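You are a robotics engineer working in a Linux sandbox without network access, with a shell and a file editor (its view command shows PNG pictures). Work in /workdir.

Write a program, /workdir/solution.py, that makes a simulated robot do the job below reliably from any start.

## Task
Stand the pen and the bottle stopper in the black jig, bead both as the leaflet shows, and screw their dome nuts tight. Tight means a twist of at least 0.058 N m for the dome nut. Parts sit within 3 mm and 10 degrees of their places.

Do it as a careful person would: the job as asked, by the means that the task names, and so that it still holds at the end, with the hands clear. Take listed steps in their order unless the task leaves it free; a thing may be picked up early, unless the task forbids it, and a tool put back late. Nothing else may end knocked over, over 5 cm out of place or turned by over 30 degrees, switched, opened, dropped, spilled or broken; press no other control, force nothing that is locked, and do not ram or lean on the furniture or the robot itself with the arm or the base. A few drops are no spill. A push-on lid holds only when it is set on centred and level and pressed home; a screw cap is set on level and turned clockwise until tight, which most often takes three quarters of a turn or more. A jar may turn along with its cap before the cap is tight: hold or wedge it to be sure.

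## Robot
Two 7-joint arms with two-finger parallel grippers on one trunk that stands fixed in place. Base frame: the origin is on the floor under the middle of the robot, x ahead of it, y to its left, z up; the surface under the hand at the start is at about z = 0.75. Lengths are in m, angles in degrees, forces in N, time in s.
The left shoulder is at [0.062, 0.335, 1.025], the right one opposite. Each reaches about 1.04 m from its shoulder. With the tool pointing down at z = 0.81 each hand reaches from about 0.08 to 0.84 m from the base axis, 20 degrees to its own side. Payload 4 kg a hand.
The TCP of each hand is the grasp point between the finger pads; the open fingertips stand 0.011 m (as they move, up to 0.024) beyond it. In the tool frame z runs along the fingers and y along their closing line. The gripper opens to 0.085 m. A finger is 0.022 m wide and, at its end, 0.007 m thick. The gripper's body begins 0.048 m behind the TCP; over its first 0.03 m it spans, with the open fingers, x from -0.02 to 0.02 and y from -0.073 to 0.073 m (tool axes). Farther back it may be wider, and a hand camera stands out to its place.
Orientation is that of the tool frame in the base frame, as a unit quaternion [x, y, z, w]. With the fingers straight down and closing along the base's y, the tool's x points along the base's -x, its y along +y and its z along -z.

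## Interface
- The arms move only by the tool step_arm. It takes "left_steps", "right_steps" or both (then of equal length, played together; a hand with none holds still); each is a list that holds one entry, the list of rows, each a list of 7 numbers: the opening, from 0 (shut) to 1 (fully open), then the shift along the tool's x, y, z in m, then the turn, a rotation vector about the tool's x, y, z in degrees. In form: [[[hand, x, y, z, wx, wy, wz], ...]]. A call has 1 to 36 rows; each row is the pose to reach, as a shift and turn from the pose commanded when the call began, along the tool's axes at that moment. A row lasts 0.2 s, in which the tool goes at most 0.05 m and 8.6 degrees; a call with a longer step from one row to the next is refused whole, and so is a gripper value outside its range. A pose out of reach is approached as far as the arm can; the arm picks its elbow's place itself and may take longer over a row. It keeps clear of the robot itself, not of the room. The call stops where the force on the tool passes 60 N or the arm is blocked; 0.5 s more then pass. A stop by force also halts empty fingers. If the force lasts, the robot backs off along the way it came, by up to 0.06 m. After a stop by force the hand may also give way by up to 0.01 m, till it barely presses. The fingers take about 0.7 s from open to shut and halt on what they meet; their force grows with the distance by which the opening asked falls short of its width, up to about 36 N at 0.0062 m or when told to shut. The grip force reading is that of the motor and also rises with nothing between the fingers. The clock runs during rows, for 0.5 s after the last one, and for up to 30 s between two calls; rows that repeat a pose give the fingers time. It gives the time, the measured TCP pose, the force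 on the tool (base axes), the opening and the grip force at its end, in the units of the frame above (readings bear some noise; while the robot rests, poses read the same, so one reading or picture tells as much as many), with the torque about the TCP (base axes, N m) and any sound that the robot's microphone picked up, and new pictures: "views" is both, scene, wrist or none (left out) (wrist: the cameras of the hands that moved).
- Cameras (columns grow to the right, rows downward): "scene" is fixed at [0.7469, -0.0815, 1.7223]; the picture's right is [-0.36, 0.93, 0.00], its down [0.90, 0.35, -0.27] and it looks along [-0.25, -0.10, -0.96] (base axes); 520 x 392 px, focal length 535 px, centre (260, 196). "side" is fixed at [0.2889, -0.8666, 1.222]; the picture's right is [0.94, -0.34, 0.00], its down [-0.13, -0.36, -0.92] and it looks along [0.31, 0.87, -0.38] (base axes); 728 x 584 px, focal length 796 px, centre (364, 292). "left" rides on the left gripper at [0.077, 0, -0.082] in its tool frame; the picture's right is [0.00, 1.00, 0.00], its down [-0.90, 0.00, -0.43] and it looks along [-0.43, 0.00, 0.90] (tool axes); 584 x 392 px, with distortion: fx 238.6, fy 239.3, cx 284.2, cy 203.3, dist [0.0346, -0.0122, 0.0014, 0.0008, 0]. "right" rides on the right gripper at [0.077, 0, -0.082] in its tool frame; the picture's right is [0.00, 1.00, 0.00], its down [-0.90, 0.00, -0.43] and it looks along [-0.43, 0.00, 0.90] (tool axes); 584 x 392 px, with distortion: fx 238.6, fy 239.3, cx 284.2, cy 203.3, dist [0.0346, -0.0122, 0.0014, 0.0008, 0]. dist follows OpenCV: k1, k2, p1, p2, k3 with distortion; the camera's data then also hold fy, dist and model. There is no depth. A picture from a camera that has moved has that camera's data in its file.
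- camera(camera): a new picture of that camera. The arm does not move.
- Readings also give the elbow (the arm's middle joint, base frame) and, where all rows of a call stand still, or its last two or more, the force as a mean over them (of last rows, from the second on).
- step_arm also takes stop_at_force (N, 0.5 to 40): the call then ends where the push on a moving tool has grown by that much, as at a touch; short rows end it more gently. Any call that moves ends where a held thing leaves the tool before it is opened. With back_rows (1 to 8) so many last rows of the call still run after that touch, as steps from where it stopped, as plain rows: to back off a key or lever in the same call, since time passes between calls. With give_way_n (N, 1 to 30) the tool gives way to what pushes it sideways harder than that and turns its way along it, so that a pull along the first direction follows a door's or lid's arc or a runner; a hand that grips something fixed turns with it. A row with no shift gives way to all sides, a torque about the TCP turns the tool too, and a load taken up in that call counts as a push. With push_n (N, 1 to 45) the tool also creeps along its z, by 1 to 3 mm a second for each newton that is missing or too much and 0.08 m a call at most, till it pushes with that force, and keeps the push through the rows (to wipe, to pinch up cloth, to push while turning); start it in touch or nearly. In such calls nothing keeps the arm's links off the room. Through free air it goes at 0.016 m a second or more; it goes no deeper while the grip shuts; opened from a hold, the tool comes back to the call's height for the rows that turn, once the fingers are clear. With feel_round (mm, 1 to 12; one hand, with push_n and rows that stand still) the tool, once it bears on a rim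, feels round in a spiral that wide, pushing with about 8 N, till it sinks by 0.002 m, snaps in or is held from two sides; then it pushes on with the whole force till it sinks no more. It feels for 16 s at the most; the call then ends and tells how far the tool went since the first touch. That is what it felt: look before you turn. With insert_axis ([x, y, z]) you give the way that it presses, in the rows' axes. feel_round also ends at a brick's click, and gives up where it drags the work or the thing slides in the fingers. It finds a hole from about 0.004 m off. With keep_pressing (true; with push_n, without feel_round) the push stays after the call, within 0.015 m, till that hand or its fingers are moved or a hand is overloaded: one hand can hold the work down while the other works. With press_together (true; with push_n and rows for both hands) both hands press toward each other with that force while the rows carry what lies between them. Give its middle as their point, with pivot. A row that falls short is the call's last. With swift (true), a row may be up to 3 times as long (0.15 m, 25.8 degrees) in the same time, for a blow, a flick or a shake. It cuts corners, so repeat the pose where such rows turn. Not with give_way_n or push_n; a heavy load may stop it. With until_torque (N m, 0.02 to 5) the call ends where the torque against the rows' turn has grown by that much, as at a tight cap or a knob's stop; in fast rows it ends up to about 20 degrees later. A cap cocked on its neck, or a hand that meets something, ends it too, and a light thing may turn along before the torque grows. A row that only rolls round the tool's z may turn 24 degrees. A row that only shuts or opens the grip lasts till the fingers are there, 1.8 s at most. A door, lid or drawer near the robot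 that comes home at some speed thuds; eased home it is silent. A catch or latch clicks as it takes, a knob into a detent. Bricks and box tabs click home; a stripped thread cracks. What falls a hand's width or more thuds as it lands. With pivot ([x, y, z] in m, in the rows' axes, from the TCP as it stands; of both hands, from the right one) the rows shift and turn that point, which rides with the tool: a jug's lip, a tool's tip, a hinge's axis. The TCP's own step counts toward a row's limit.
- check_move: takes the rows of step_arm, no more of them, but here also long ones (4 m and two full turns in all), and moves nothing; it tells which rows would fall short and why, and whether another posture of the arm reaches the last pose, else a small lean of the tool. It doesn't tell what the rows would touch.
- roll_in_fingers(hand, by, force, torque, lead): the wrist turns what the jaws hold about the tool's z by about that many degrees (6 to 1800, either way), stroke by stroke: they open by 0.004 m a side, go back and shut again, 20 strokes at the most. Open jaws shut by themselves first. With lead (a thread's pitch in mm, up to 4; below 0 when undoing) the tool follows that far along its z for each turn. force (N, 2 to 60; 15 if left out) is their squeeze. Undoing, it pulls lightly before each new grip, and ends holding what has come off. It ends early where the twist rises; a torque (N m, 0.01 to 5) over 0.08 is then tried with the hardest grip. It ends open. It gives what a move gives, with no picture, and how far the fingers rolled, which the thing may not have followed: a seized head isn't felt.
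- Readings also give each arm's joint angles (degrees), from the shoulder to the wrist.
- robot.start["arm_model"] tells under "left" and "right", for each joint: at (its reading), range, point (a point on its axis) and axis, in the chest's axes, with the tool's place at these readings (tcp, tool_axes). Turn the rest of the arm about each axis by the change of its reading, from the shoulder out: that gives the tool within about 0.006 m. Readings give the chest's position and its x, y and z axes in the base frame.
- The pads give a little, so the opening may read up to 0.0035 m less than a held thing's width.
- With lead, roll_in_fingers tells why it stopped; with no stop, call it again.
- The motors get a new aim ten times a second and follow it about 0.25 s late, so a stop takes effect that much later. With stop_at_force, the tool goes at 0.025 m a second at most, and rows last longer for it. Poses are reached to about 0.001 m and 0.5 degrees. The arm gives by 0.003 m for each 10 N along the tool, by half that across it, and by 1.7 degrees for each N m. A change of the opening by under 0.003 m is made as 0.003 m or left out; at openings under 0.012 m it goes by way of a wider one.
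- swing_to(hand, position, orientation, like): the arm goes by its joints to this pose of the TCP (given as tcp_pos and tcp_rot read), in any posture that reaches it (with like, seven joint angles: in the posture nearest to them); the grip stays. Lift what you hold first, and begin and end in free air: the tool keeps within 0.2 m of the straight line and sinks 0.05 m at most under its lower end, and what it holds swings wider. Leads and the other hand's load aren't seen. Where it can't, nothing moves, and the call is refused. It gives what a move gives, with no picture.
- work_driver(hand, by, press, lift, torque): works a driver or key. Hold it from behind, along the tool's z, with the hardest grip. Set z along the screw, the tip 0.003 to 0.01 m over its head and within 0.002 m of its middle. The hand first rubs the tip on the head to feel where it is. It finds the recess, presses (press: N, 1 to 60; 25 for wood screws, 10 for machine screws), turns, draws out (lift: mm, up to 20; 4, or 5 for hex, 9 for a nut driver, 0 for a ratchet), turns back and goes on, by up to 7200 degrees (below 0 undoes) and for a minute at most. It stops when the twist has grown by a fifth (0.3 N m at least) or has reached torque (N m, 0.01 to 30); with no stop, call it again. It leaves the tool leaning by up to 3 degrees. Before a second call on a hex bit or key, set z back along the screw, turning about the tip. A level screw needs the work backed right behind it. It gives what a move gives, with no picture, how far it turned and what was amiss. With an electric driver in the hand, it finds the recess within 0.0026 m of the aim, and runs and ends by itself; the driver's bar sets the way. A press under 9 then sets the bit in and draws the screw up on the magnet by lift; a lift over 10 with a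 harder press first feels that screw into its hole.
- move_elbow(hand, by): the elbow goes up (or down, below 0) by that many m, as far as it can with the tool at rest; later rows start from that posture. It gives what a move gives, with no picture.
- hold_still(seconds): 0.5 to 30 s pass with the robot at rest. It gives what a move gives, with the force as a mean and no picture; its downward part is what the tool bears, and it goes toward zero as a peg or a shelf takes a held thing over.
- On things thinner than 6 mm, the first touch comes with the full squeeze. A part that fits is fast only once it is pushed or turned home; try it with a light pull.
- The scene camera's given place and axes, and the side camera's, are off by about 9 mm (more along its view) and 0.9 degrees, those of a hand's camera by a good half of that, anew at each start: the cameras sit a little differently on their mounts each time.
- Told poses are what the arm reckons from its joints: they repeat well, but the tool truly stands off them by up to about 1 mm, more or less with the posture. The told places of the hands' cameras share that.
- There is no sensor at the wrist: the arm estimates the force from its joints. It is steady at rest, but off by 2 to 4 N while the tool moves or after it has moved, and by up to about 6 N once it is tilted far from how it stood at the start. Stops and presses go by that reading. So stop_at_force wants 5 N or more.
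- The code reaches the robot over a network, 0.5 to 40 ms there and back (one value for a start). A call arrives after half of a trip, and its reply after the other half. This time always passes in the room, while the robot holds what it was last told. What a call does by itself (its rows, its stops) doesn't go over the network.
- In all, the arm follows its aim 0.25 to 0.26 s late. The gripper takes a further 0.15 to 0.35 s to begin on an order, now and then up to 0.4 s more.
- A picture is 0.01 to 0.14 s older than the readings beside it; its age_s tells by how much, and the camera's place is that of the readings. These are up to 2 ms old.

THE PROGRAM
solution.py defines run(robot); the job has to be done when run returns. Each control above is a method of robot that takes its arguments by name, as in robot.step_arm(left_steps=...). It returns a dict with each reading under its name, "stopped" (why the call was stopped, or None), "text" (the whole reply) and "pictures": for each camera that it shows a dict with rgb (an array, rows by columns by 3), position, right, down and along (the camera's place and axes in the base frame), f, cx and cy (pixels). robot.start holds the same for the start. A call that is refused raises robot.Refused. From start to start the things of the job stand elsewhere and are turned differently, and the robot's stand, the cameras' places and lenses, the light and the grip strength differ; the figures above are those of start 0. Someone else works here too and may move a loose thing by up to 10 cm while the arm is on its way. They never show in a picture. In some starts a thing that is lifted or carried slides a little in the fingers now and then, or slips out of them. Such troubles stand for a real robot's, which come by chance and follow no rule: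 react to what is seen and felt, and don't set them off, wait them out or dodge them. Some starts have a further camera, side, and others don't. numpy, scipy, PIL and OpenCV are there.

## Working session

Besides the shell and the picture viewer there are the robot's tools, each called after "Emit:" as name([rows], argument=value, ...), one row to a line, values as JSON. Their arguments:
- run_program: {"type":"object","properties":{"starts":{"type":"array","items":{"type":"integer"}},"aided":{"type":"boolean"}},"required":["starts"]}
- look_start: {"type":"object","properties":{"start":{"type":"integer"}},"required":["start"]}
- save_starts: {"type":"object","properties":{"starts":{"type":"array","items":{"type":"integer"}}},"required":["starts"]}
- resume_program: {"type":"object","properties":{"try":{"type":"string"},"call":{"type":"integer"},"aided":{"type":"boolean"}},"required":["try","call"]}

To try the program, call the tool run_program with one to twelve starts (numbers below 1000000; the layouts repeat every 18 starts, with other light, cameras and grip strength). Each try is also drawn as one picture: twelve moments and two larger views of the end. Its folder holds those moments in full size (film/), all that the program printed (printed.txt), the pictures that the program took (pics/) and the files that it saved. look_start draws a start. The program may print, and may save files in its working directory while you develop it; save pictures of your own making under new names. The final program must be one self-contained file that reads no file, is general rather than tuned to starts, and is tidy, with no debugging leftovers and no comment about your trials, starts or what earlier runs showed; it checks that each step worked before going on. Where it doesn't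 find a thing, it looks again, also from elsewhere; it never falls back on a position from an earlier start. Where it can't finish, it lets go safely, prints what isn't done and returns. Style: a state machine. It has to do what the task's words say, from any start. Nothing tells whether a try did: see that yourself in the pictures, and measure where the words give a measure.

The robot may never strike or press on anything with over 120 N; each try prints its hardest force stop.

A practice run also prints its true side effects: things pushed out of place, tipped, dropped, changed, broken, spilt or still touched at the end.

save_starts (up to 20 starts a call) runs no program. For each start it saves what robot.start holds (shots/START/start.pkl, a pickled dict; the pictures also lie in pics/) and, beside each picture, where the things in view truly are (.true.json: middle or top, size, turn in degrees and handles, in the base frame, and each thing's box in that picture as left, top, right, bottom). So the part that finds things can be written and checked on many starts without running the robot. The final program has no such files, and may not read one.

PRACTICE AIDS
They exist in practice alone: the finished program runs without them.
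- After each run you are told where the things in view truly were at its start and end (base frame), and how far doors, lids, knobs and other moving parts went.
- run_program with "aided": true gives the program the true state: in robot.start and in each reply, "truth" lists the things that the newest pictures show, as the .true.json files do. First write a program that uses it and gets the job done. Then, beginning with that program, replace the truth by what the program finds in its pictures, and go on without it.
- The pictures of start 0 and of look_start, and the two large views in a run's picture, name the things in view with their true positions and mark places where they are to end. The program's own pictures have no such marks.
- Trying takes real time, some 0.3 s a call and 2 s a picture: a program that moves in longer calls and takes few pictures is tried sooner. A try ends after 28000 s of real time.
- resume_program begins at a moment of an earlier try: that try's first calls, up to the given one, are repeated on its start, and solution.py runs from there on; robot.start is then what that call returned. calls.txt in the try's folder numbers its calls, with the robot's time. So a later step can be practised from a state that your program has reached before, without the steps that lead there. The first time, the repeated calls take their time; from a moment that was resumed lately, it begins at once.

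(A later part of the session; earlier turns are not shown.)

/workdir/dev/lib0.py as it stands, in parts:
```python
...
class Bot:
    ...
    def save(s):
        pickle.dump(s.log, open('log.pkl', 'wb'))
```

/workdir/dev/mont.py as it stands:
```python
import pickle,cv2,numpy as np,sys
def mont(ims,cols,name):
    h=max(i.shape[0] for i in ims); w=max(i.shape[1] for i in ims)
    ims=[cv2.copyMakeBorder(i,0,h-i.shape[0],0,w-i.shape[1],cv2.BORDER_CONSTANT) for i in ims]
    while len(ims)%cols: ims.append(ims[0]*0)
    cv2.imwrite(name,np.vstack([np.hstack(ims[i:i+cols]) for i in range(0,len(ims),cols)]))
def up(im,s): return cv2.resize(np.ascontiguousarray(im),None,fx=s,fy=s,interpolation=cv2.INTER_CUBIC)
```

View /workdir/v/a.png

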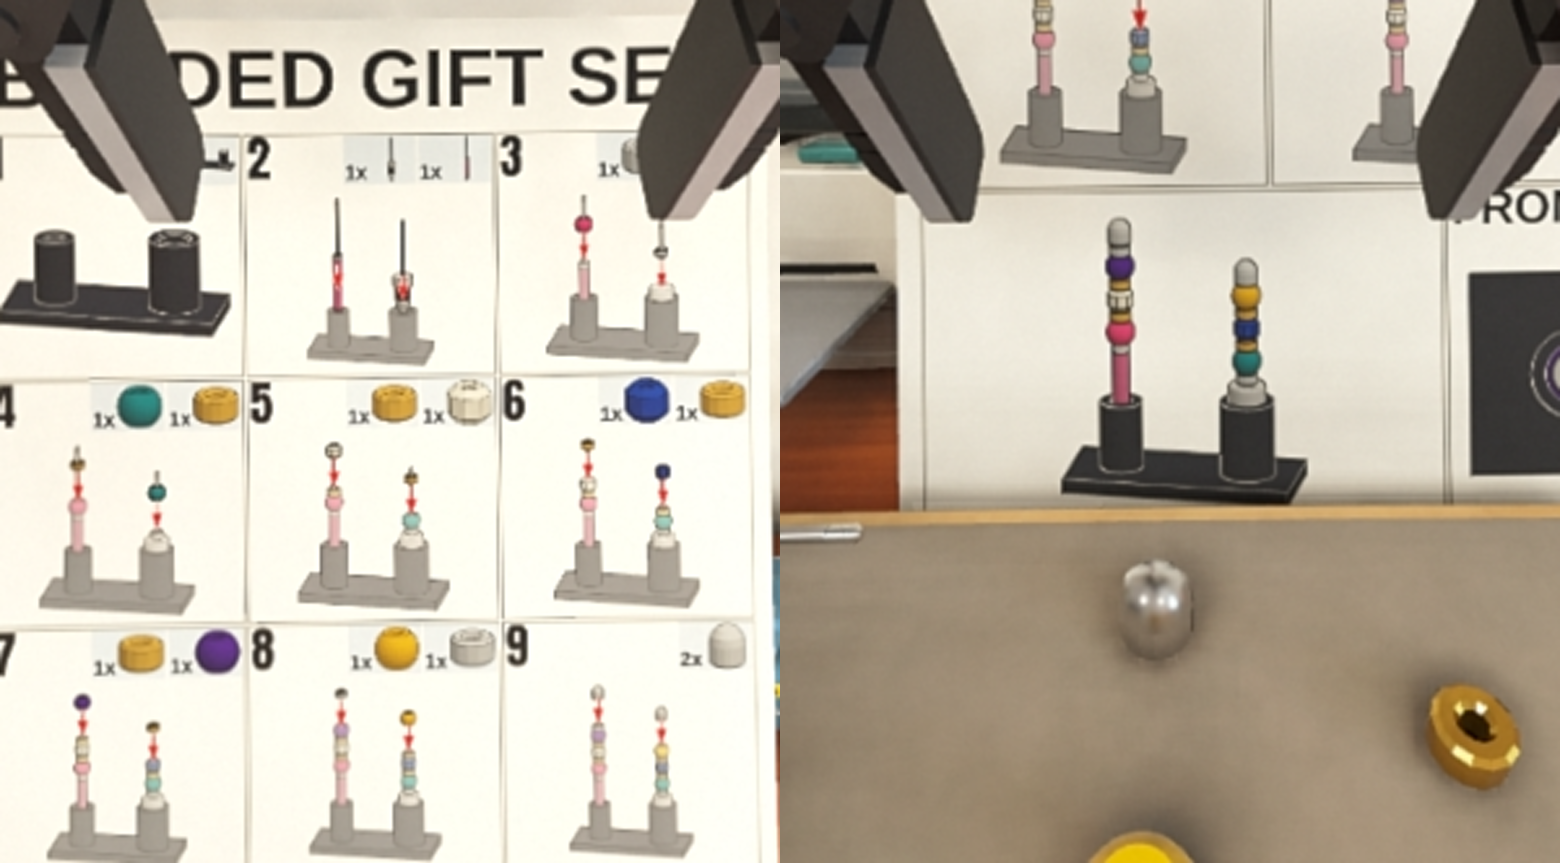

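View /workdir/v/b.png

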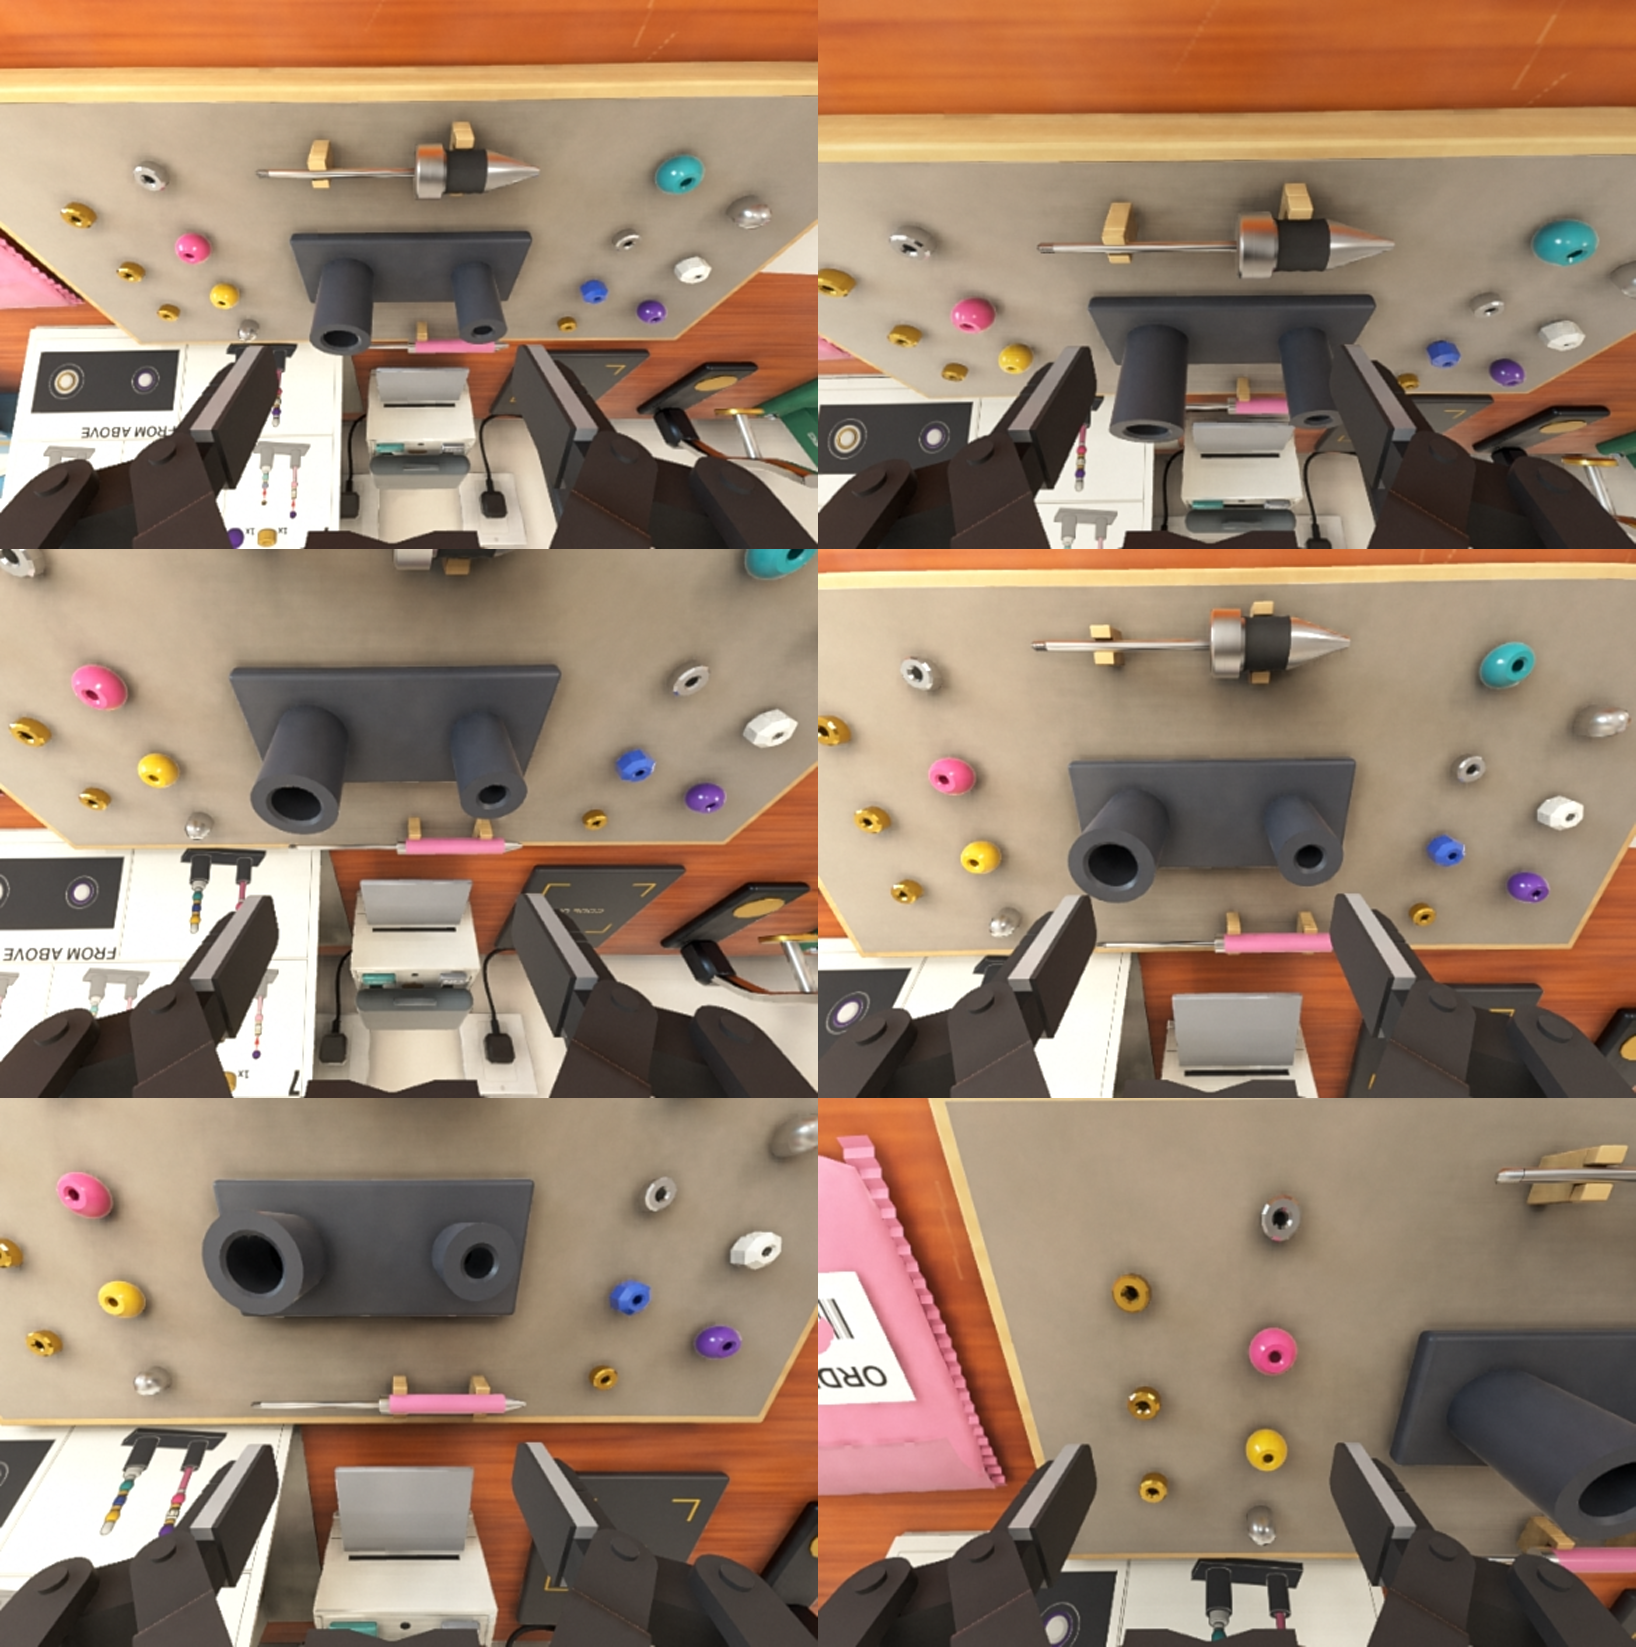

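View /workdir/v/c.png

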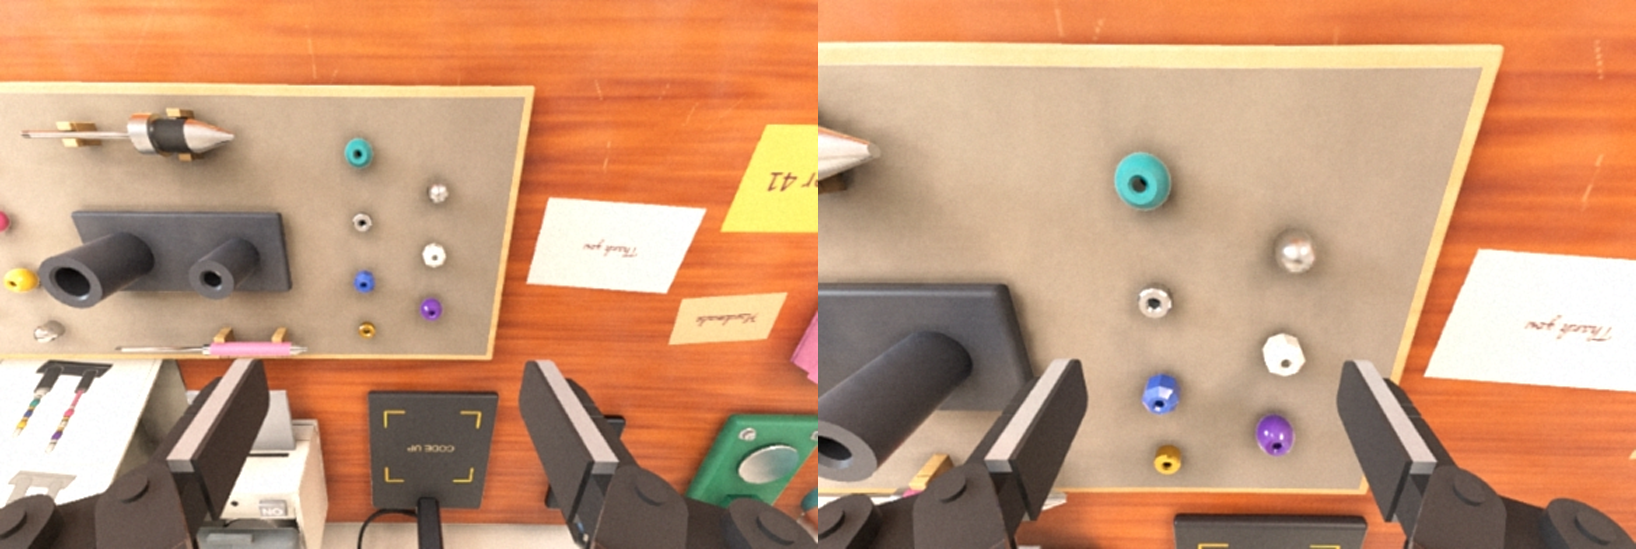

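```bash
cd /workdir; cat > dev/cam.py <<'E'
import numpy as np, cv2
from scipy.spatial.transform import Rotation as Rot
class Cam:
    def __init__(s,p,corr=None):
        s.rgb=p['rgb']; s.c=np.array(p['position'],float)
        R=np.array([p['right'],p['down'],p['along']],float).T
        u,_,vt=np.linalg.svd(R); s.R=u@vt
        s.f=np.array([p['f'],p.get('fy',p['f'])]); s.pp=np.array([p['cx'],p['cy']],float); s.d=np.array(p.get('dist',np.zeros(5)),float)
        if corr is not None:
            s.c=s.c+s.R@corr[:3]; s.R=s.R@Rot.from_rotvec(corr[3:6]).as_matrix()
    def proj(s,P):
        q=(np.asarray(P,float)-s.c)@s.R; x=q[...,0]/q[...,2]; y=q[...,1]/q[...,2]
        k1,k2,p1,p2,k3=s.d; r=x*x+y*y; a=1+k1*r+k2*r*r+k3*r**3
        return np.stack([x*a+2*p1*x*y+p2*(r+2*x*x),y*a+p1*(r+2*y*y)+2*p2*x*y],-1)*s.f+s.pp
    def ray(s,uv):
        t=(np.asarray(uv,float)-s.pp)/s.f; x=t[...,0].copy(); y=t[...,1].copy(); k1,k2,p1,p2,k3=s.d
        for _ in range(8):
            r=x*x+y*y; a=1+k1*r+k2*r*r+k3*r**3
            x,y=(t[...,0]-2*p1*x*y-p2*(r+2*x*x))/a,(t[...,1]-p1*(r+2*y*y)-2*p2*x*y)/a
        return np.stack([x,y,np.ones_like(x)],-1)@s.R.T
    def onz(s,uv,z):
        d=s.ray(uv); return s.c+d*((z-s.c[2])/d[...,2])[...,None]
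    def plane(s,o,a,b,na,nb,step,img=None):
        i,j=np.mgrid[0:nb,0:na]
        P=np.array(o)+j[...,None]*step*np.array(a)+i[...,None]*step*np.array(b)
        uv=s.proj(P).astype(np.float32)
        return cv2.remap(s.rgb if img is None else img,uv[...,0],uv[...,1],cv2.INTER_CUBIC)
E
python3 - <<'E'
import sys; sys.path.insert(0,'dev')
from mont import *; from cam import *
from scipy.optimize import least_squares
L=pickle.load(open('runs/004_start0/log.pkl','rb'))
print(L[3][4].keys() if isinstance(L[3][4],dict) else L[3][4][:3])
H={'round pink bead':(165,175),'round yellow bead':(22,30),'round teal bead':(80,98),'round purple bead':(128,145)}
P={'round pink bead':[0.57,-0.205,0.7835],'round yellow bead':[0.618,-0.205,0.7835],'round teal bead':[0.522,0.065,0.7835],'round purple bead':[0.643,0.12,0.7835]}
obs=[]
for l in L[2:8]:
    c=Cam(l[2]); hsv=cv2.cvtColor(c.rgb,cv2.COLOR_RGB2HSV)
    for n,p in P.items():
        uv=c.proj(p)
        if not(20<uv[0]<564 and 20<uv[1]<270): continue
        m=((hsv[...,0]>=H[n][0]-3)&(hsv[...,0]<=H[n][1]+3)&(hsv[...,1]>(120 if 'yel' in n else 80))).astype(np.uint8)
        cs,_=cv2.findContours(m,cv2.RETR_EXTERNAL,cv2.CHAIN_APPROX_NONE)
        best=None
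        for k in cs:
            k=cv2.convexHull(k); M=cv2.moments(k)
            if M['m00']<150: continue
            q=np.array([M['m10'],M['m01']])/M['m00']
            if np.linalg.norm(q-uv)<20: best=q
        if best is not None: obs.append((l[2],p,best)); print(n,uv.round(1),(best-uv).round(1))
f=lambda x: np.concatenate([Cam(a,x).proj(p)-q for a,p,q in obs])
r=least_squares(f,np.zeros(6),loss='soft_l1',f_scale=0.5); print(r.x, r.fun.round(1))
np.save('v/corr0r.npy',r.x)
E
```

```text
[{'name': 'pen blank', 'centre': [0.676, -0.065, 0.794], 'size': [0.011, 0.011, 0.16], 'yaw': 0.0, 'tilt': 90, 'foot_top_z': [0.788, 0.8]}, {'name': 'round pink bead', 'centre': [0.57, -0.205, 0.783], 'size': [0.019, 0.019, 0.015], 'yaw': -90.0, 'tilt': 0, 'foot_top_z': [0.776, 0.791]}, {'name': 'gold spacer', 'centre': [0.666, 0.065, 0.78], 'size': [0.014, 0.014, 0.008], 'yaw': -90.0, 'tilt': 0, 'foot_top_z': [0.776, 0.784]}]
round pink bead [138.5 175.8] [-1.3  1.4]
round yellow bead [161.  210.2] [-1.1  0.4]
round teal bead [494.  125.3] [-8.7 -0.9]
round purple bead [469.5 224.3] [-4.9 -2.2]
round pink bead [110.9 225. ] [-1.2 -0.3]
round yellow bead [141.7 256.1] [-1.2 -0. ]
round teal bead [544.1 176.2] [-10.7  -3.2]
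round purple bead [496.7 269. ] [-4.9 -3.4]
round pink bead [69.8 95.5] [-0.1  2.7]
round yellow bead [112.9 156.4] [-0.8  1.5]
round purple bead [510.3 179.4] [-7.2 -1.9]
round pink bead [ 95.3 160.9] [-0.7  0.6]
round yellow bead [116.3 219.9] [-0.7 -0.1]
round teal bead [502.5  82.4] [-10.3  -0.1]
round purple bead [513. 244.] [-6.4 -2.9]
round pink bead [58.7 65. ] [0.4 3.4]
round yellow bead [ 86.1 141.8] [0.3 1.2]
round purple bead [521.1 175.5] [-8.7 -1.7]
round pink bead [330.2 182.3] [-6.1 -2. ]
round yellow bead [324.3 253.6] [-4.5 -2.8]
[ 0.00247659  0.00226749 -0.00306267  0.00804257  0.00096102  0.00732651] [ 0.2 -0.5 -0.1  0.1 -0.2 -0.1  0.2  0.5  0.4  0.   0.3 -0.2 -0.5  0.
 -0.1  0.7  0.  -0.4 -0.  -0.4 -0.   0.1  0.1  0.4 -0.   0.2 -0.2 -0.
  0.1 -0.1 -0.2 -0.1 -0.7  0.3  0.6 -0.5  0.2  0.1  0.1  0. ]
```

```bash
cd /workdir; cat >> dev/mont.py <<'E'
def grid(im,o0,o1,step,d=0.005,s0=1,s1=1):
    # cols: coordinate o0+s0*j*step ; rows o1+s1*i*step
    im=np.ascontiguousarray(im).copy(); h,w=im.shape[:2]
    for k in range(int(np.floor(min(o0,o0+s0*w*step)/d)),int(np.ceil(max(o0,o0+s0*w*step)/d))+1):
        j=int(round((k*d-o0)/step*s0)); big=k%2==0
        cv2.line(im,(j,0),(j,14 if big else 7),(0,0,255),1); cv2.line(im,(j,h),(j,h-10),(0,0,255),1)
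        if big: cv2.putText(im,f'{k*d*1000:.0f}',(j-12,26),0,0.4,(255,0,0),1)
        for m in range(int(np.floor(min(o1,o1+s1*h*step)/d)),int(np.ceil(max(o1,o1+s1*h*step)/d))+1):
            i=int(round((m*d-o1)/step*s1)); cv2.circle(im,(j,i),1,(0,255,0),-1)
    for m in range(int(np.floor(min(o1,o1+s1*h*step)/d)),int(np.ceil(max(o1,o1+s1*h*step)/d))+1):
        i=int(round((m*d-o1)/step*s1))
        if m%2==0: cv2.putText(im,f'{m*d*1000:.0f}',(0,i+4),0,0.4,(255,0,0),1)
    return im
E
python3 - <<'E'
import sys; sys.path.insert(0,'dev')
from mont import *; from cam import *
L=pickle.load(open('runs/004_start0/log.pkl','rb')); x=np.load('v/corr0r.npy')
st=0.0001
ims=[]
c=Cam(L[5][2],x); ims.append(grid(c.plane([0.49,-0.155,0.794],[0,1,0],[1,0,0],1750,440,st)[...,::-1],-0.155,0.49,st))
c=Cam(L[6][2],x); ims.append(grid(c.plane([0.66,-0.155,0.794],[0,1,0],[1,0,0],1750,300,st)[...,::-1],-0.155,0.66,st))
cv2.imwrite('v/a.png',np.vstack(ims))
# triangulate socket holes
def tri(obs):
    A=np.zeros((3,3));b=np.zeros(3)
    for c,uv in obs:
        d=c.ray(np.array(uv,float));d/=np.linalg.norm(d);M=np.eye(3)-np.outer(d,d);A+=M;b+=M@c.c
    return np.linalg.solve(A,b)
cs=[Cam(l[2],x) for l in L[2:8]]
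f=lambda u,v,i:((u-(i%2)*818+.5)/1.4-.5,(v-(i//2)*549+.5)/1.4-.5)
print(tri([(cs[i],f(u,v,i)) for i,u,v in [(0,339,338),(1,1141,430),(2,296,800),(3,1111,863),(4,252,1260)]]))
print(tri([(cs[i],f(u,v,i)) for i,u,v in [(0,483,330),(1,1317,418),(2,493,794),(3,1310,857),(4,479,1261)]]))
print(tri([(cs[i],f(u,v,i)) for i,u,v in [(0,291,234),(1,1089,298),(2,230,668),(3,1070,760),(4,215,1181)]]))
print(tri([(cs[i],f(u,v,i)) for i,u,v in [(0,531,232),(1,1375,297),(2,560,666),(3,1356,759),(4,533,1181)]]))
E
```

```text
[ 0.59384626 -0.11250944  0.83452843]
[ 0.59503784 -0.02793451  0.82960488]
[ 0.56403728 -0.14461683  0.77821   ]
[0.56474541 0.00569296 0.77804473]
```

View /workdir/v/a.png

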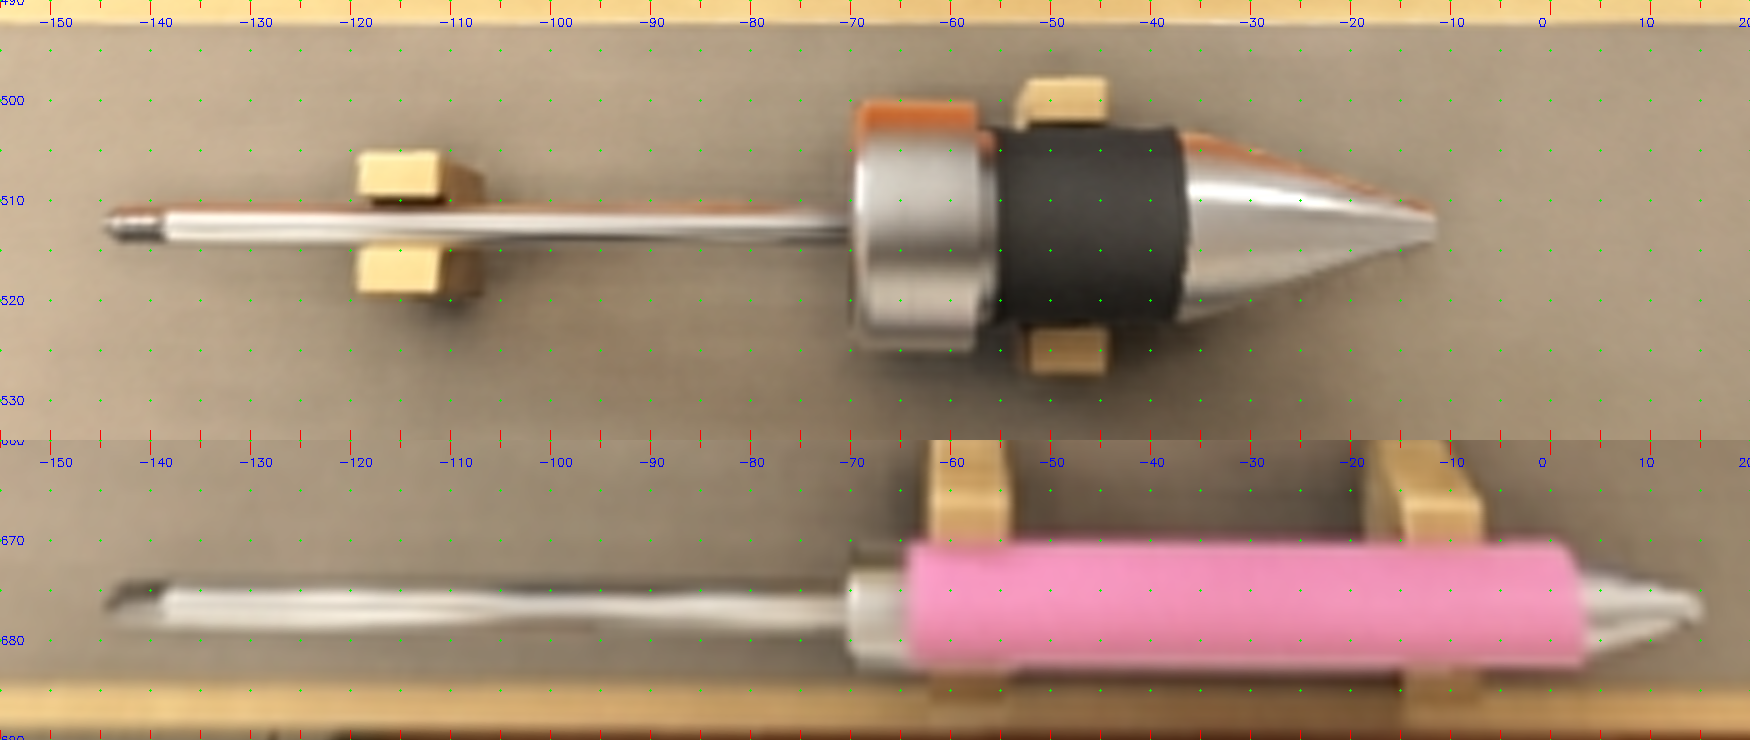

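```bash
cd /workdir; python3 - <<'E'
import sys; sys.path.insert(0,'dev')
from mont import *; from cam import *
L=pickle.load(open('runs/004_start0/log.pkl','rb')); x=np.load('v/corr0r.npy')
st=0.0001
ims=[]
g=lambda im:(255*(im/255.)**0.7).astype(np.uint8)
for k in (5,6):
    c=Cam(L[k][2],x); ims.append(grid(g(c.plane([0.57,-0.136,0.834],[0,1,0],[1,0,0],480,480,st))[...,::-1],-0.136,0.57,st))
    ims.append(grid(g(c.plane([0.57,-0.051,0.83],[0,1,0],[1,0,0],480,480,st))[...,::-1],-0.051,0.57,st))
c=Cam(L[7][2],x)
st=0.00005
for p in ([0.522,-0.205,0.784],[0.57,-0.205,0.791],[0.547,-0.26,0.784],[0.666,-0.205,0.784]):
    ims.append(grid(c.plane([p[0]-.012,p[1]-.012,p[2]],[0,1,0],[1,0,0],480,480,st)[...,::-1],-.012,-.012,st,0.002))
mont(ims,4,'v/a.png')
c=Cam(L[6][2],x);st=0.0004
im=grid(c.plane([0.45,-0.33,0.776],[0,1,0],[1,0,0],1400,700,st)[...,::-1],-0.33,0.45,st,0.01)
c=Cam(L[5][2],x)
im2=grid(c.plane([0.45,-0.33,0.776],[0,1,0],[1,0,0],1400,700,st)[...,::-1],-0.33,0.45,st,0.01)
cv2.imwrite('v/b.png',im2)
E
```

```text
(no output)
```

View /workdir/v/a.png

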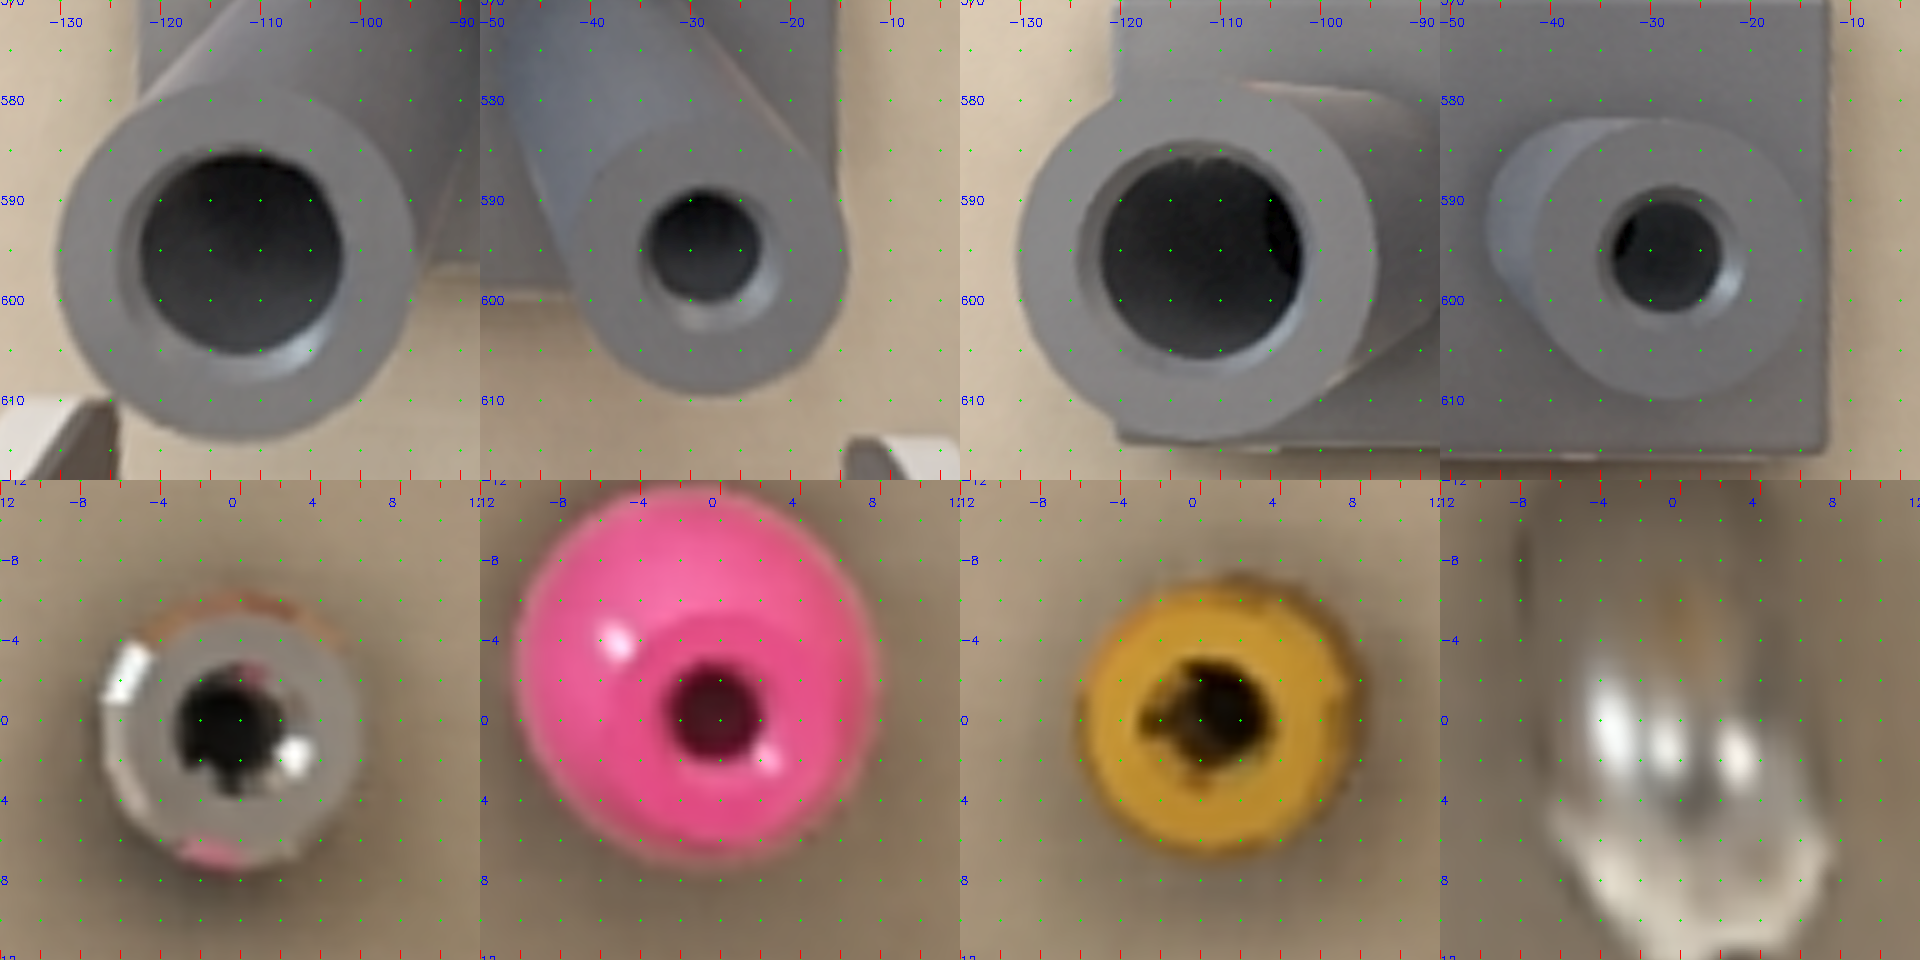

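View /workdir/v/b.png

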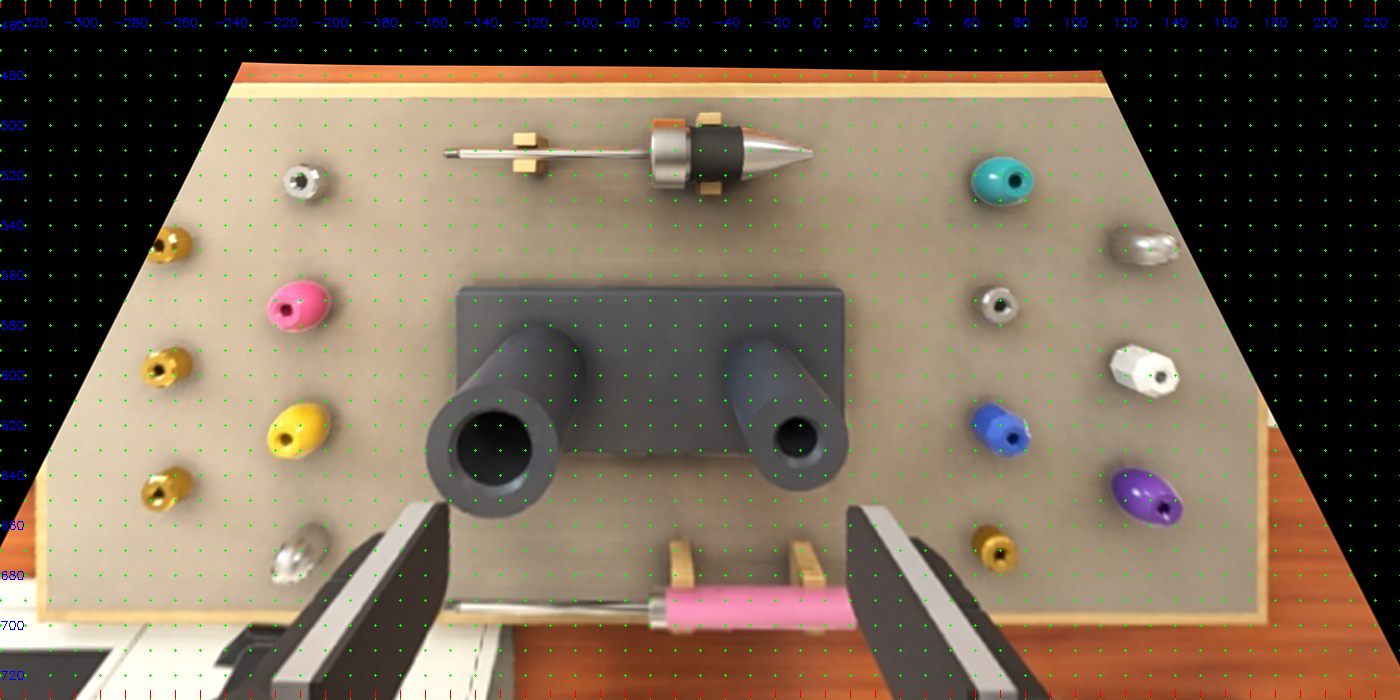

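```bash
cd /workdir; cat > dev/lib1.py <<'E'
import numpy as np, cv2, pickle, time
from scipy.spatial.transform import Rotation as Rot

def unit(v): v = np.asarray(v, float); return v / np.linalg.norm(v)
def rot(axis, deg): return Rot.from_rotvec(unit(axis) * deg, degrees=True).as_matrix()
EX, EY, EZ = np.eye(3)
def lean(heading, tilt):
    """camera on the far side; fingers point along heading by tilt"""
    return rot(EZ, heading) @ rot(EY, -tilt) @ np.diag([1.0, -1.0, -1.0])
def tip(w): return 0.024 - 0.057 * (1 - np.sqrt(1 - ((w / 2 - 0.005) / 0.057) ** 2))

class Bot:
    def __init__(s, robot):
        s.r = robot; s.last = robot.start; s.log = []
        s.grip = {h: min(1.0, robot.start[h + '_gripper_width'] / 0.085) for h in ('left', 'right')}
        for h in s.grip:
            if robot.start[h + '_grip_force'] > 5: s.grip[h] = 0.0
    def pose(s, h):
        return np.array(s.last[h + '_tcp_pos'], float), Rot.from_quat(s.last[h + '_tcp_rot']).as_matrix()
    def show(s, h, tag=''):
        r = s.last
        print(tag, 't', r['clock'], h[0], r[h + '_tcp_pos'], 'F', r[h + '_ft_force'], 'T', r[h+'_torque'], 'w', r[h + '_gripper_width'], r[h + '_grip_force'], 'q', np.round(r[h + '_joint angles']).astype(int).tolist(), r['stopped'] or '', s.extra())
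    def extra(s):
        return ' | '.join(l for l in s.last['text'].split('\n') if not l.startswith(('clock', 'left_', 'right_', 'chest', 'left joints', 'right joints')))
    def truth(s, *names):
        for t in s.last.get('truth', []):
            if any(n in t['name'] for n in names): print('    ', t['name'], t['centre'], 'yaw', t['yaw'], 'tilt', t['tilt'], t['foot_top_z'])
    def rows(s, h, rows, **kw):
        s.last = s.r.step_arm(**{h + '_steps': [[list(map(float, x)) for x in rows]]}, **kw)
        s.grip[h] = rows[-1][0]
        return s.last
    def move(s, h, p, R=None, g=None, v=0.04, w=8.0, hold=1, **kw):
        for _ in range(4):
            p0, R0 = s.pose(h)
            if R is None: R = R0
            d = R0.T @ (np.array(p) - p0); rv = Rot.from_matrix(R0.T @ R).as_rotvec(degrees=True)
            n = int(max(1, np.ceil(np.linalg.norm(d) / v), np.ceil(np.linalg.norm(rv) / w)))
            gg = s.grip[h] if g is None else g / 0.085
            rows = [[gg, *(d * k / n), *(rv * k / n)] for k in range(1, min(n, 36) + 1)]
            rows += [rows[-1]] * min(hold, 36 - len(rows))
            s.rows(h, rows, **kw)
            if n <= 36 or s.last['stopped']: break
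        return s.last
    def shift(s, h, d, n=None, hold=1, **kw):
        p0, R0 = s.pose(h); d = R0.T @ np.array(d, float)
        n = n or int(np.ceil(np.linalg.norm(d) / 0.02))
        rows = [[s.grip[h], *(d * k / n), 0, 0, 0] for k in range(1, n + 1)]
        return s.rows(h, rows + [rows[-1]] * hold, **kw)
    def jaw(s, h, w, n=2):
        return s.rows(h, [[w / 0.085, 0, 0, 0, 0, 0, 0]] * n)
    def swing(s, h, p, R, **kw):
        s.last = s.r.swing_to(hand=h, position=list(map(float, p)), orientation=Rot.from_matrix(R).as_quat().tolist(), **kw)
    def pic(s, cam, name=None):
        r = s.r.camera(camera=cam)
        p = r['pictures'][cam]
        if 'truth' in r: s.last['truth'] = r['truth']
        s.log.append((name, cam, p, {k: v for k, v in s.last.items() if k not in ('pictures',)}, r.get('truth')))
        s.save()
        return p
    def save(s):
        pickle.dump(s.log, open('log.pkl', 'wb'))
E
cat > dev/e2.py <<'E'
def run(robot):
    b = Bot(robot); h='right'
    b.move('left', [0.35, 0.35, 1.10])
    b.swing(h, [0.5,-0.25,0.98], lean(15,0)); b.show(h,'swing')
    for tilt,w in ((0,0.0),(0,0.02),(0,0.035),(20,0.02)):
        b.move(h,[0.53,-0.165,0.83],lean(0,tilt),g=w,hold=3); 
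        b.move(h,[0.53,-0.165,0.808],lean(0,tilt),hold=3); b.show(h,f'above {tilt} {w}')
        b.shift(h,[0,0,-0.014],n=14,hold=0,stop_at_force=6); b.show(h,'touch')
        b.last=robot.hold_still(seconds=0.5); b.show(h,'still')
        b.shift(h,[0,0,0.002],n=1); b.show(h,'up2')
        b.shift(h,[0,0,0.02])
    # pen
    R0 = lean(90,45)
    b.move(h,[0.6,-0.15,0.93],lean(45,30),g=0.03); 
    g = np.array([0.676,-0.042,0.794]); a=R0[:,2]
    p = g - a*0.012
    b.move(h,p+[0,0,0.08],R0); b.show(h,'over pen'); b.pic(h)
    b.move(h,p+[0,0,0.02],R0); b.pic(h)
    b.move(h,p,R0,v=0.005,stop_at_force=8); b.show(h,'at pen'); b.pic(h); b.pic('side')
    b.jaw(h,0); b.show(h,'grip'); b.truth('pen')
    b.shift(h,[0,0,0.10]); b.show(h,'lift'); b.pic(h); b.truth('pen')
    R1 = rot(EZ,90+20) @ rot(EX,-90) @ R0
    print(R1)
    b.save()
E
cat dev/lib1.py dev/e2.py > solution.py
```

```text
(no output)
```

Emit:
run_program(starts=[0], aided=true)

```text
start 0: the program ran to its end; ended at 57 s after 37 calls; force stops 0; side effects: bd pen is still touched; picture: runs/005_start0/film.png
truly, at the start (base frame, m): pen blank middle [0.676, -0.065, 0.794], turned 0.0 degrees; round pink bead middle [0.57, -0.205, 0.783], turned -90.0 degrees; gold spacer middle [0.666, 0.065, 0.78], turned -90.0 degrees; faceted white bead middle [0.595, 0.12, 0.783], turned -90.0 degrees; gold spacer middle [0.547, -0.26, 0.78], turned -90.0 degrees; round purple bead middle [0.643, 0.12, 0.783], turned -90.0 degrees; silver spacer middle [0.522, -0.205, 0.78], turned -90.0 degrees; bottle stopper middle [0.512, -0.078, 0.794], turned -177.0 degrees; silver spacer middle [0.57, 0.065, 0.78], turned -90.0 degrees; round teal bead middle [0.522, 0.065, 0.783], turned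 -90.0 degrees; gold spacer middle [0.595, -0.26, 0.78], turned -90.0 degrees; faceted blue bead middle [0.618, 0.065, 0.783], turned -90.0 degrees; gold spacer middle [0.643, -0.26, 0.78], turned -90.0 degrees; round yellow bead middle [0.618, -0.205, 0.783], turned -90.0 degrees; dome nut middle [0.547, 0.12, 0.784], turned -90.0 degrees; dome nut middle [0.666, -0.205, 0.784], turned -90.0 degrees
truly, at the end (base frame, m): pen blank middle [0.676, -0.064, 0.887], turned 2.0 degrees; round pink bead middle [0.57, -0.205, 0.783], turned -90.0 degrees; gold spacer middle [0.666, 0.065, 0.78], turned -90.0 degrees; faceted white bead middle [0.595, 0.12, 0.783], turned -90.0 degrees; gold spacer middle [0.547, -0.26, 0.78], turned -90.0 degrees; round purple bead middle [0.643, 0.12, 0.783], turned -90.0 degrees; silver spacer middle [0.522, -0.205, 0.78], turned -90.0 degrees; bottle stopper middle [0.512, -0.078, 0.794], turned 180.0 degrees; silver spacer middle [0.57, 0.065, 0.78], turned -90.0 degrees; round teal bead middle [0.522, 0.065, 0.783], turned -90.0 degrees; gold spacer middle [0.595, -0.26, 0.78], turned -90.0 degrees; faceted blue bead middle [0.618, 0.065, 0.783], turned -90.0 degrees; gold spacer middle [0.643, -0.26, 0.78], turned -90.0 degrees; round yellow bead middle [0.618, -0.205, 0.783], turned -90.0 degrees; dome nut middle [0.547, 0.12, 0.784], turned -90.0 degrees; dome nut middle [0.666, -0.205, 0.784], turned -90.0 degrees
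 0 0.035 t 32.3 r [0.5302, -0.1653, 0.8076] F [0.9, 0.6, 0.8] T [-0.03, 0.08, 0.14] w 0.0347 0.0 q [0, 46, -32, 93, 30, 50, -44]  
touch t 35.7 r [0.5304, -0.1647, 0.7985] F [0.2, 0.2, 2.3] T [-0.02, -0.09, 0.07] w 0.0347 0.0 q [0, 47, -32, 94, 31, 48, -44] stopped in row 14 (right hand): the force on the tool changed by as much as was asked; the commanded pose now lies on the row's line, as far along as the tool got stopped in row 14 (right hand): the force on the tool changed by as much as was asked; the commanded pose now lies on the row's line, as far along as the tool got
still t 36.7 r [0.5305, -0.1646, 0.7985] F [0.4, 0.6, 1.8] T [-0.05, -0.09, 0.07] w 0.0347 0.0 q [0, 47, -32, 94, 31, 48, -44]  
up2 t 37.6 r [0.5306, -0.1647, 0.8005] F [0.4, 0.5, 0.5] T [0.11, -0.08, 0.07] w 0.0347 0.1 q [0, 47, -32, 93, 31, 49, -44]  
above 20 0.02 t 41.8 r [0.5294, -0.1653, 0.8076] F [-0.3, 1.2, 2.1] T [-0.15, -0.03, -0.1] w 0.02 0.1 q [17, 36, -10, 114, 51, 18, -71]  
touch t 44.4 r [0.5302, -0.1655, 0.8017] F [0.3, 2.1, 3.4] T [-0.35, 0.09, -0.13] w 0.02 0.0 q [18, 36, -9, 115, 52, 17, -72] stopped in row 10 (right hand): the force on the tool changed by as much as was asked; the commanded pose now lies on the row's line, as far along as the tool got stopped in row 10 (right hand): the force on the tool changed by as much as was asked; the commanded pose now lies on the row's line, as far along as the tool got
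still t 45.4 r [0.5305, -0.1655, 0.8017] F [0.8, 2.0, 3.0] T [-0.35, 0.07, -0.11] w 0.02 0.0 q [18, 36, -9, 115, 52, 17, -72]  
up2 t 46.3 r [0.5299, -0.1654, 0.8036] F [0.5, 2.0, 2.4] T [-0.28, 0.13, -0.28] w 0.02 0.1 q [17, 36, -10, 115, 51, 18, -72]  
over pen t 51.2 r [0.6757, -0.0509, 0.8821] F [-0.6, 1.1, 0.5] T [-0.3, -0.12, 0.06] w 0.0301 0.2 q [-20, 80, -83, 64, 41, 60, 58]  
at pen t 54.1 r [0.6761, -0.0507, 0.8023] F [-0.3, 1.2, 1.1] T [-0.3, -0.14, 0.01] w 0.0301 0.0 q [-20, 86, -79, 65, 43, 55, 62]  
grip t 55.5 r [0.6766, -0.0507, 0.8024] F [2.0, 1.9, 1.2] T [-0.36, -0.05, 0.14] w 0.0203 35.8 q [-20, 86, -79, 64, 43, 55, 62]  
     pen blank [0.676, -0.065, 0.794] yaw 0.0 tilt 90 [0.788, 0.8]
lift t 57.2 r [0.6764, -0.0507, 0.9026] F [-0.7, 2.0, 0.8] T [-0.39, -0.12, -0.07] w 0.0109 35.7 q [-20, 78, -83, 62, 39, 62, 58]  
     pen blank [0.676, -0.064, 0.887] yaw 2.0 tilt 90 [0.881, 0.893]
[[-6.64463024e-01 -3.42020143e-01  6.64463024e-01]
 [-2.41844763e-01  9.39692621e-01  2.41844763e-01]
 [-7.07106781e-01  2.22044605e-16 -7.07106781e-01]]
```

```bash
cd /workdir; head -16 runs/005_start0/printed.txt | cut -c1-170; python3 - <<'E'
import sys; sys.path.insert(0,'dev')
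from mont import *; from cam import *
L=pickle.load(open('runs/005_start0/log.pkl','rb'))
mont([up(l[2]['rgb'][:,:,::-1],1.0) for l in L],3,'v/a.png')
E
```

```text
swing t 11.4 r [0.5002, -0.2503, 0.98] F [0.8, 0.1, 0.9] T [0.0, 0.04, -0.1] w 0.0851 0.1 q [-20, 30, -47, 90, 22, 70, -16]  
above 0 0.0 t 14.8 r [0.5298, -0.1645, 0.8078] F [-0.2, 1.2, -0.2] T [-0.06, -0.21, 0.05] w 0.0 21.2 q [-1, 46, -33, 94, 32, 50, -46]  
touch t 18.0 r [0.5301, -0.1655, 0.7992] F [0.4, 0.3, 2.0] T [-0.09, 0.05, 0.13] w 0.0 21.6 q [0, 47, -33, 94, 32, 49, -46] stopped in row 13 (right hand): the force on t
still t 19.1 r [0.5303, -0.1653, 0.7992] F [0.8, 0.7, 1.3] T [-0.1, 0.03, 0.13] w 0.0 20.8 q [0, 47, -33, 94, 32, 49, -46]  
up2 t 20.0 r [0.5304, -0.1654, 0.8012] F [0.5, 1.0, 0.7] T [-0.12, 0.06, 0.05] w 0.0 21.0 q [0, 47, -33, 94, 32, 49, -46]  
above 0 0.02 t 23.7 r [0.5301, -0.1654, 0.8074] F [1.6, 0.5, 1.3] T [0.03, 0.21, 0.09] w 0.02 0.1 q [0, 46, -33, 93, 31, 50, -44]  
touch t 26.7 r [0.5303, -0.1654, 0.7995] F [0.8, 0.5, 2.2] T [-0.04, 0.16, -0.02] w 0.02 0.0 q [0, 47, -32, 93, 32, 49, -45] stopped in row 12 (right hand): the force on 
still t 27.7 r [0.5305, -0.1652, 0.7995] F [1.1, 1.0, 1.3] T [-0.04, 0.13, -0.03] w 0.02 0.0 q [0, 47, -32, 93, 32, 49, -45]  
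up2 t 28.6 r [0.5305, -0.165, 0.8018] F [1.0, 1.0, 0.4] T [-0.08, 0.11, -0.08] w 0.02 0.1 q [0, 47, -32, 93, 31, 50, -45]  
above 0 0.035 t 32.3 r [0.5302, -0.1653, 0.8076] F [0.9, 0.6, 0.8] T [-0.03, 0.08, 0.14] w 0.0347 0.0 q [0, 46, -32, 93, 30, 50, -44]  
touch t 35.7 r [0.5304, -0.1647, 0.7985] F [0.2, 0.2, 2.3] T [-0.02, -0.09, 0.07] w 0.0347 0.0 q [0, 47, -32, 94, 31, 48, -44] stopped in row 14 (right hand): the force o
still t 36.7 r [0.5305, -0.1646, 0.7985] F [0.4, 0.6, 1.8] T [-0.05, -0.09, 0.07] w 0.0347 0.0 q [0, 47, -32, 94, 31, 48, -44]  
up2 t 37.6 r [0.5306, -0.1647, 0.8005] F [0.4, 0.5, 0.5] T [0.11, -0.08, 0.07] w 0.0347 0.1 q [0, 47, -32, 93, 31, 49, -44]  
above 20 0.02 t 41.8 r [0.5294, -0.1653, 0.8076] F [-0.3, 1.2, 2.1] T [-0.15, -0.03, -0.1] w 0.02 0.1 q [17, 36, -10, 114, 51, 18, -71]  
touch t 44.4 r [0.5302, -0.1655, 0.8017] F [0.3, 2.1, 3.4] T [-0.35, 0.09, -0.13] w 0.02 0.0 q [18, 36, -9, 115, 52, 17, -72] stopped in row 10 (right hand): the force on
still t 45.4 r [0.5305, -0.1655, 0.8017] F [0.8, 2.0, 3.0] T [-0.35, 0.07, -0.11] w 0.02 0.0 q [18, 36, -9, 115, 52, 17, -72]  
```

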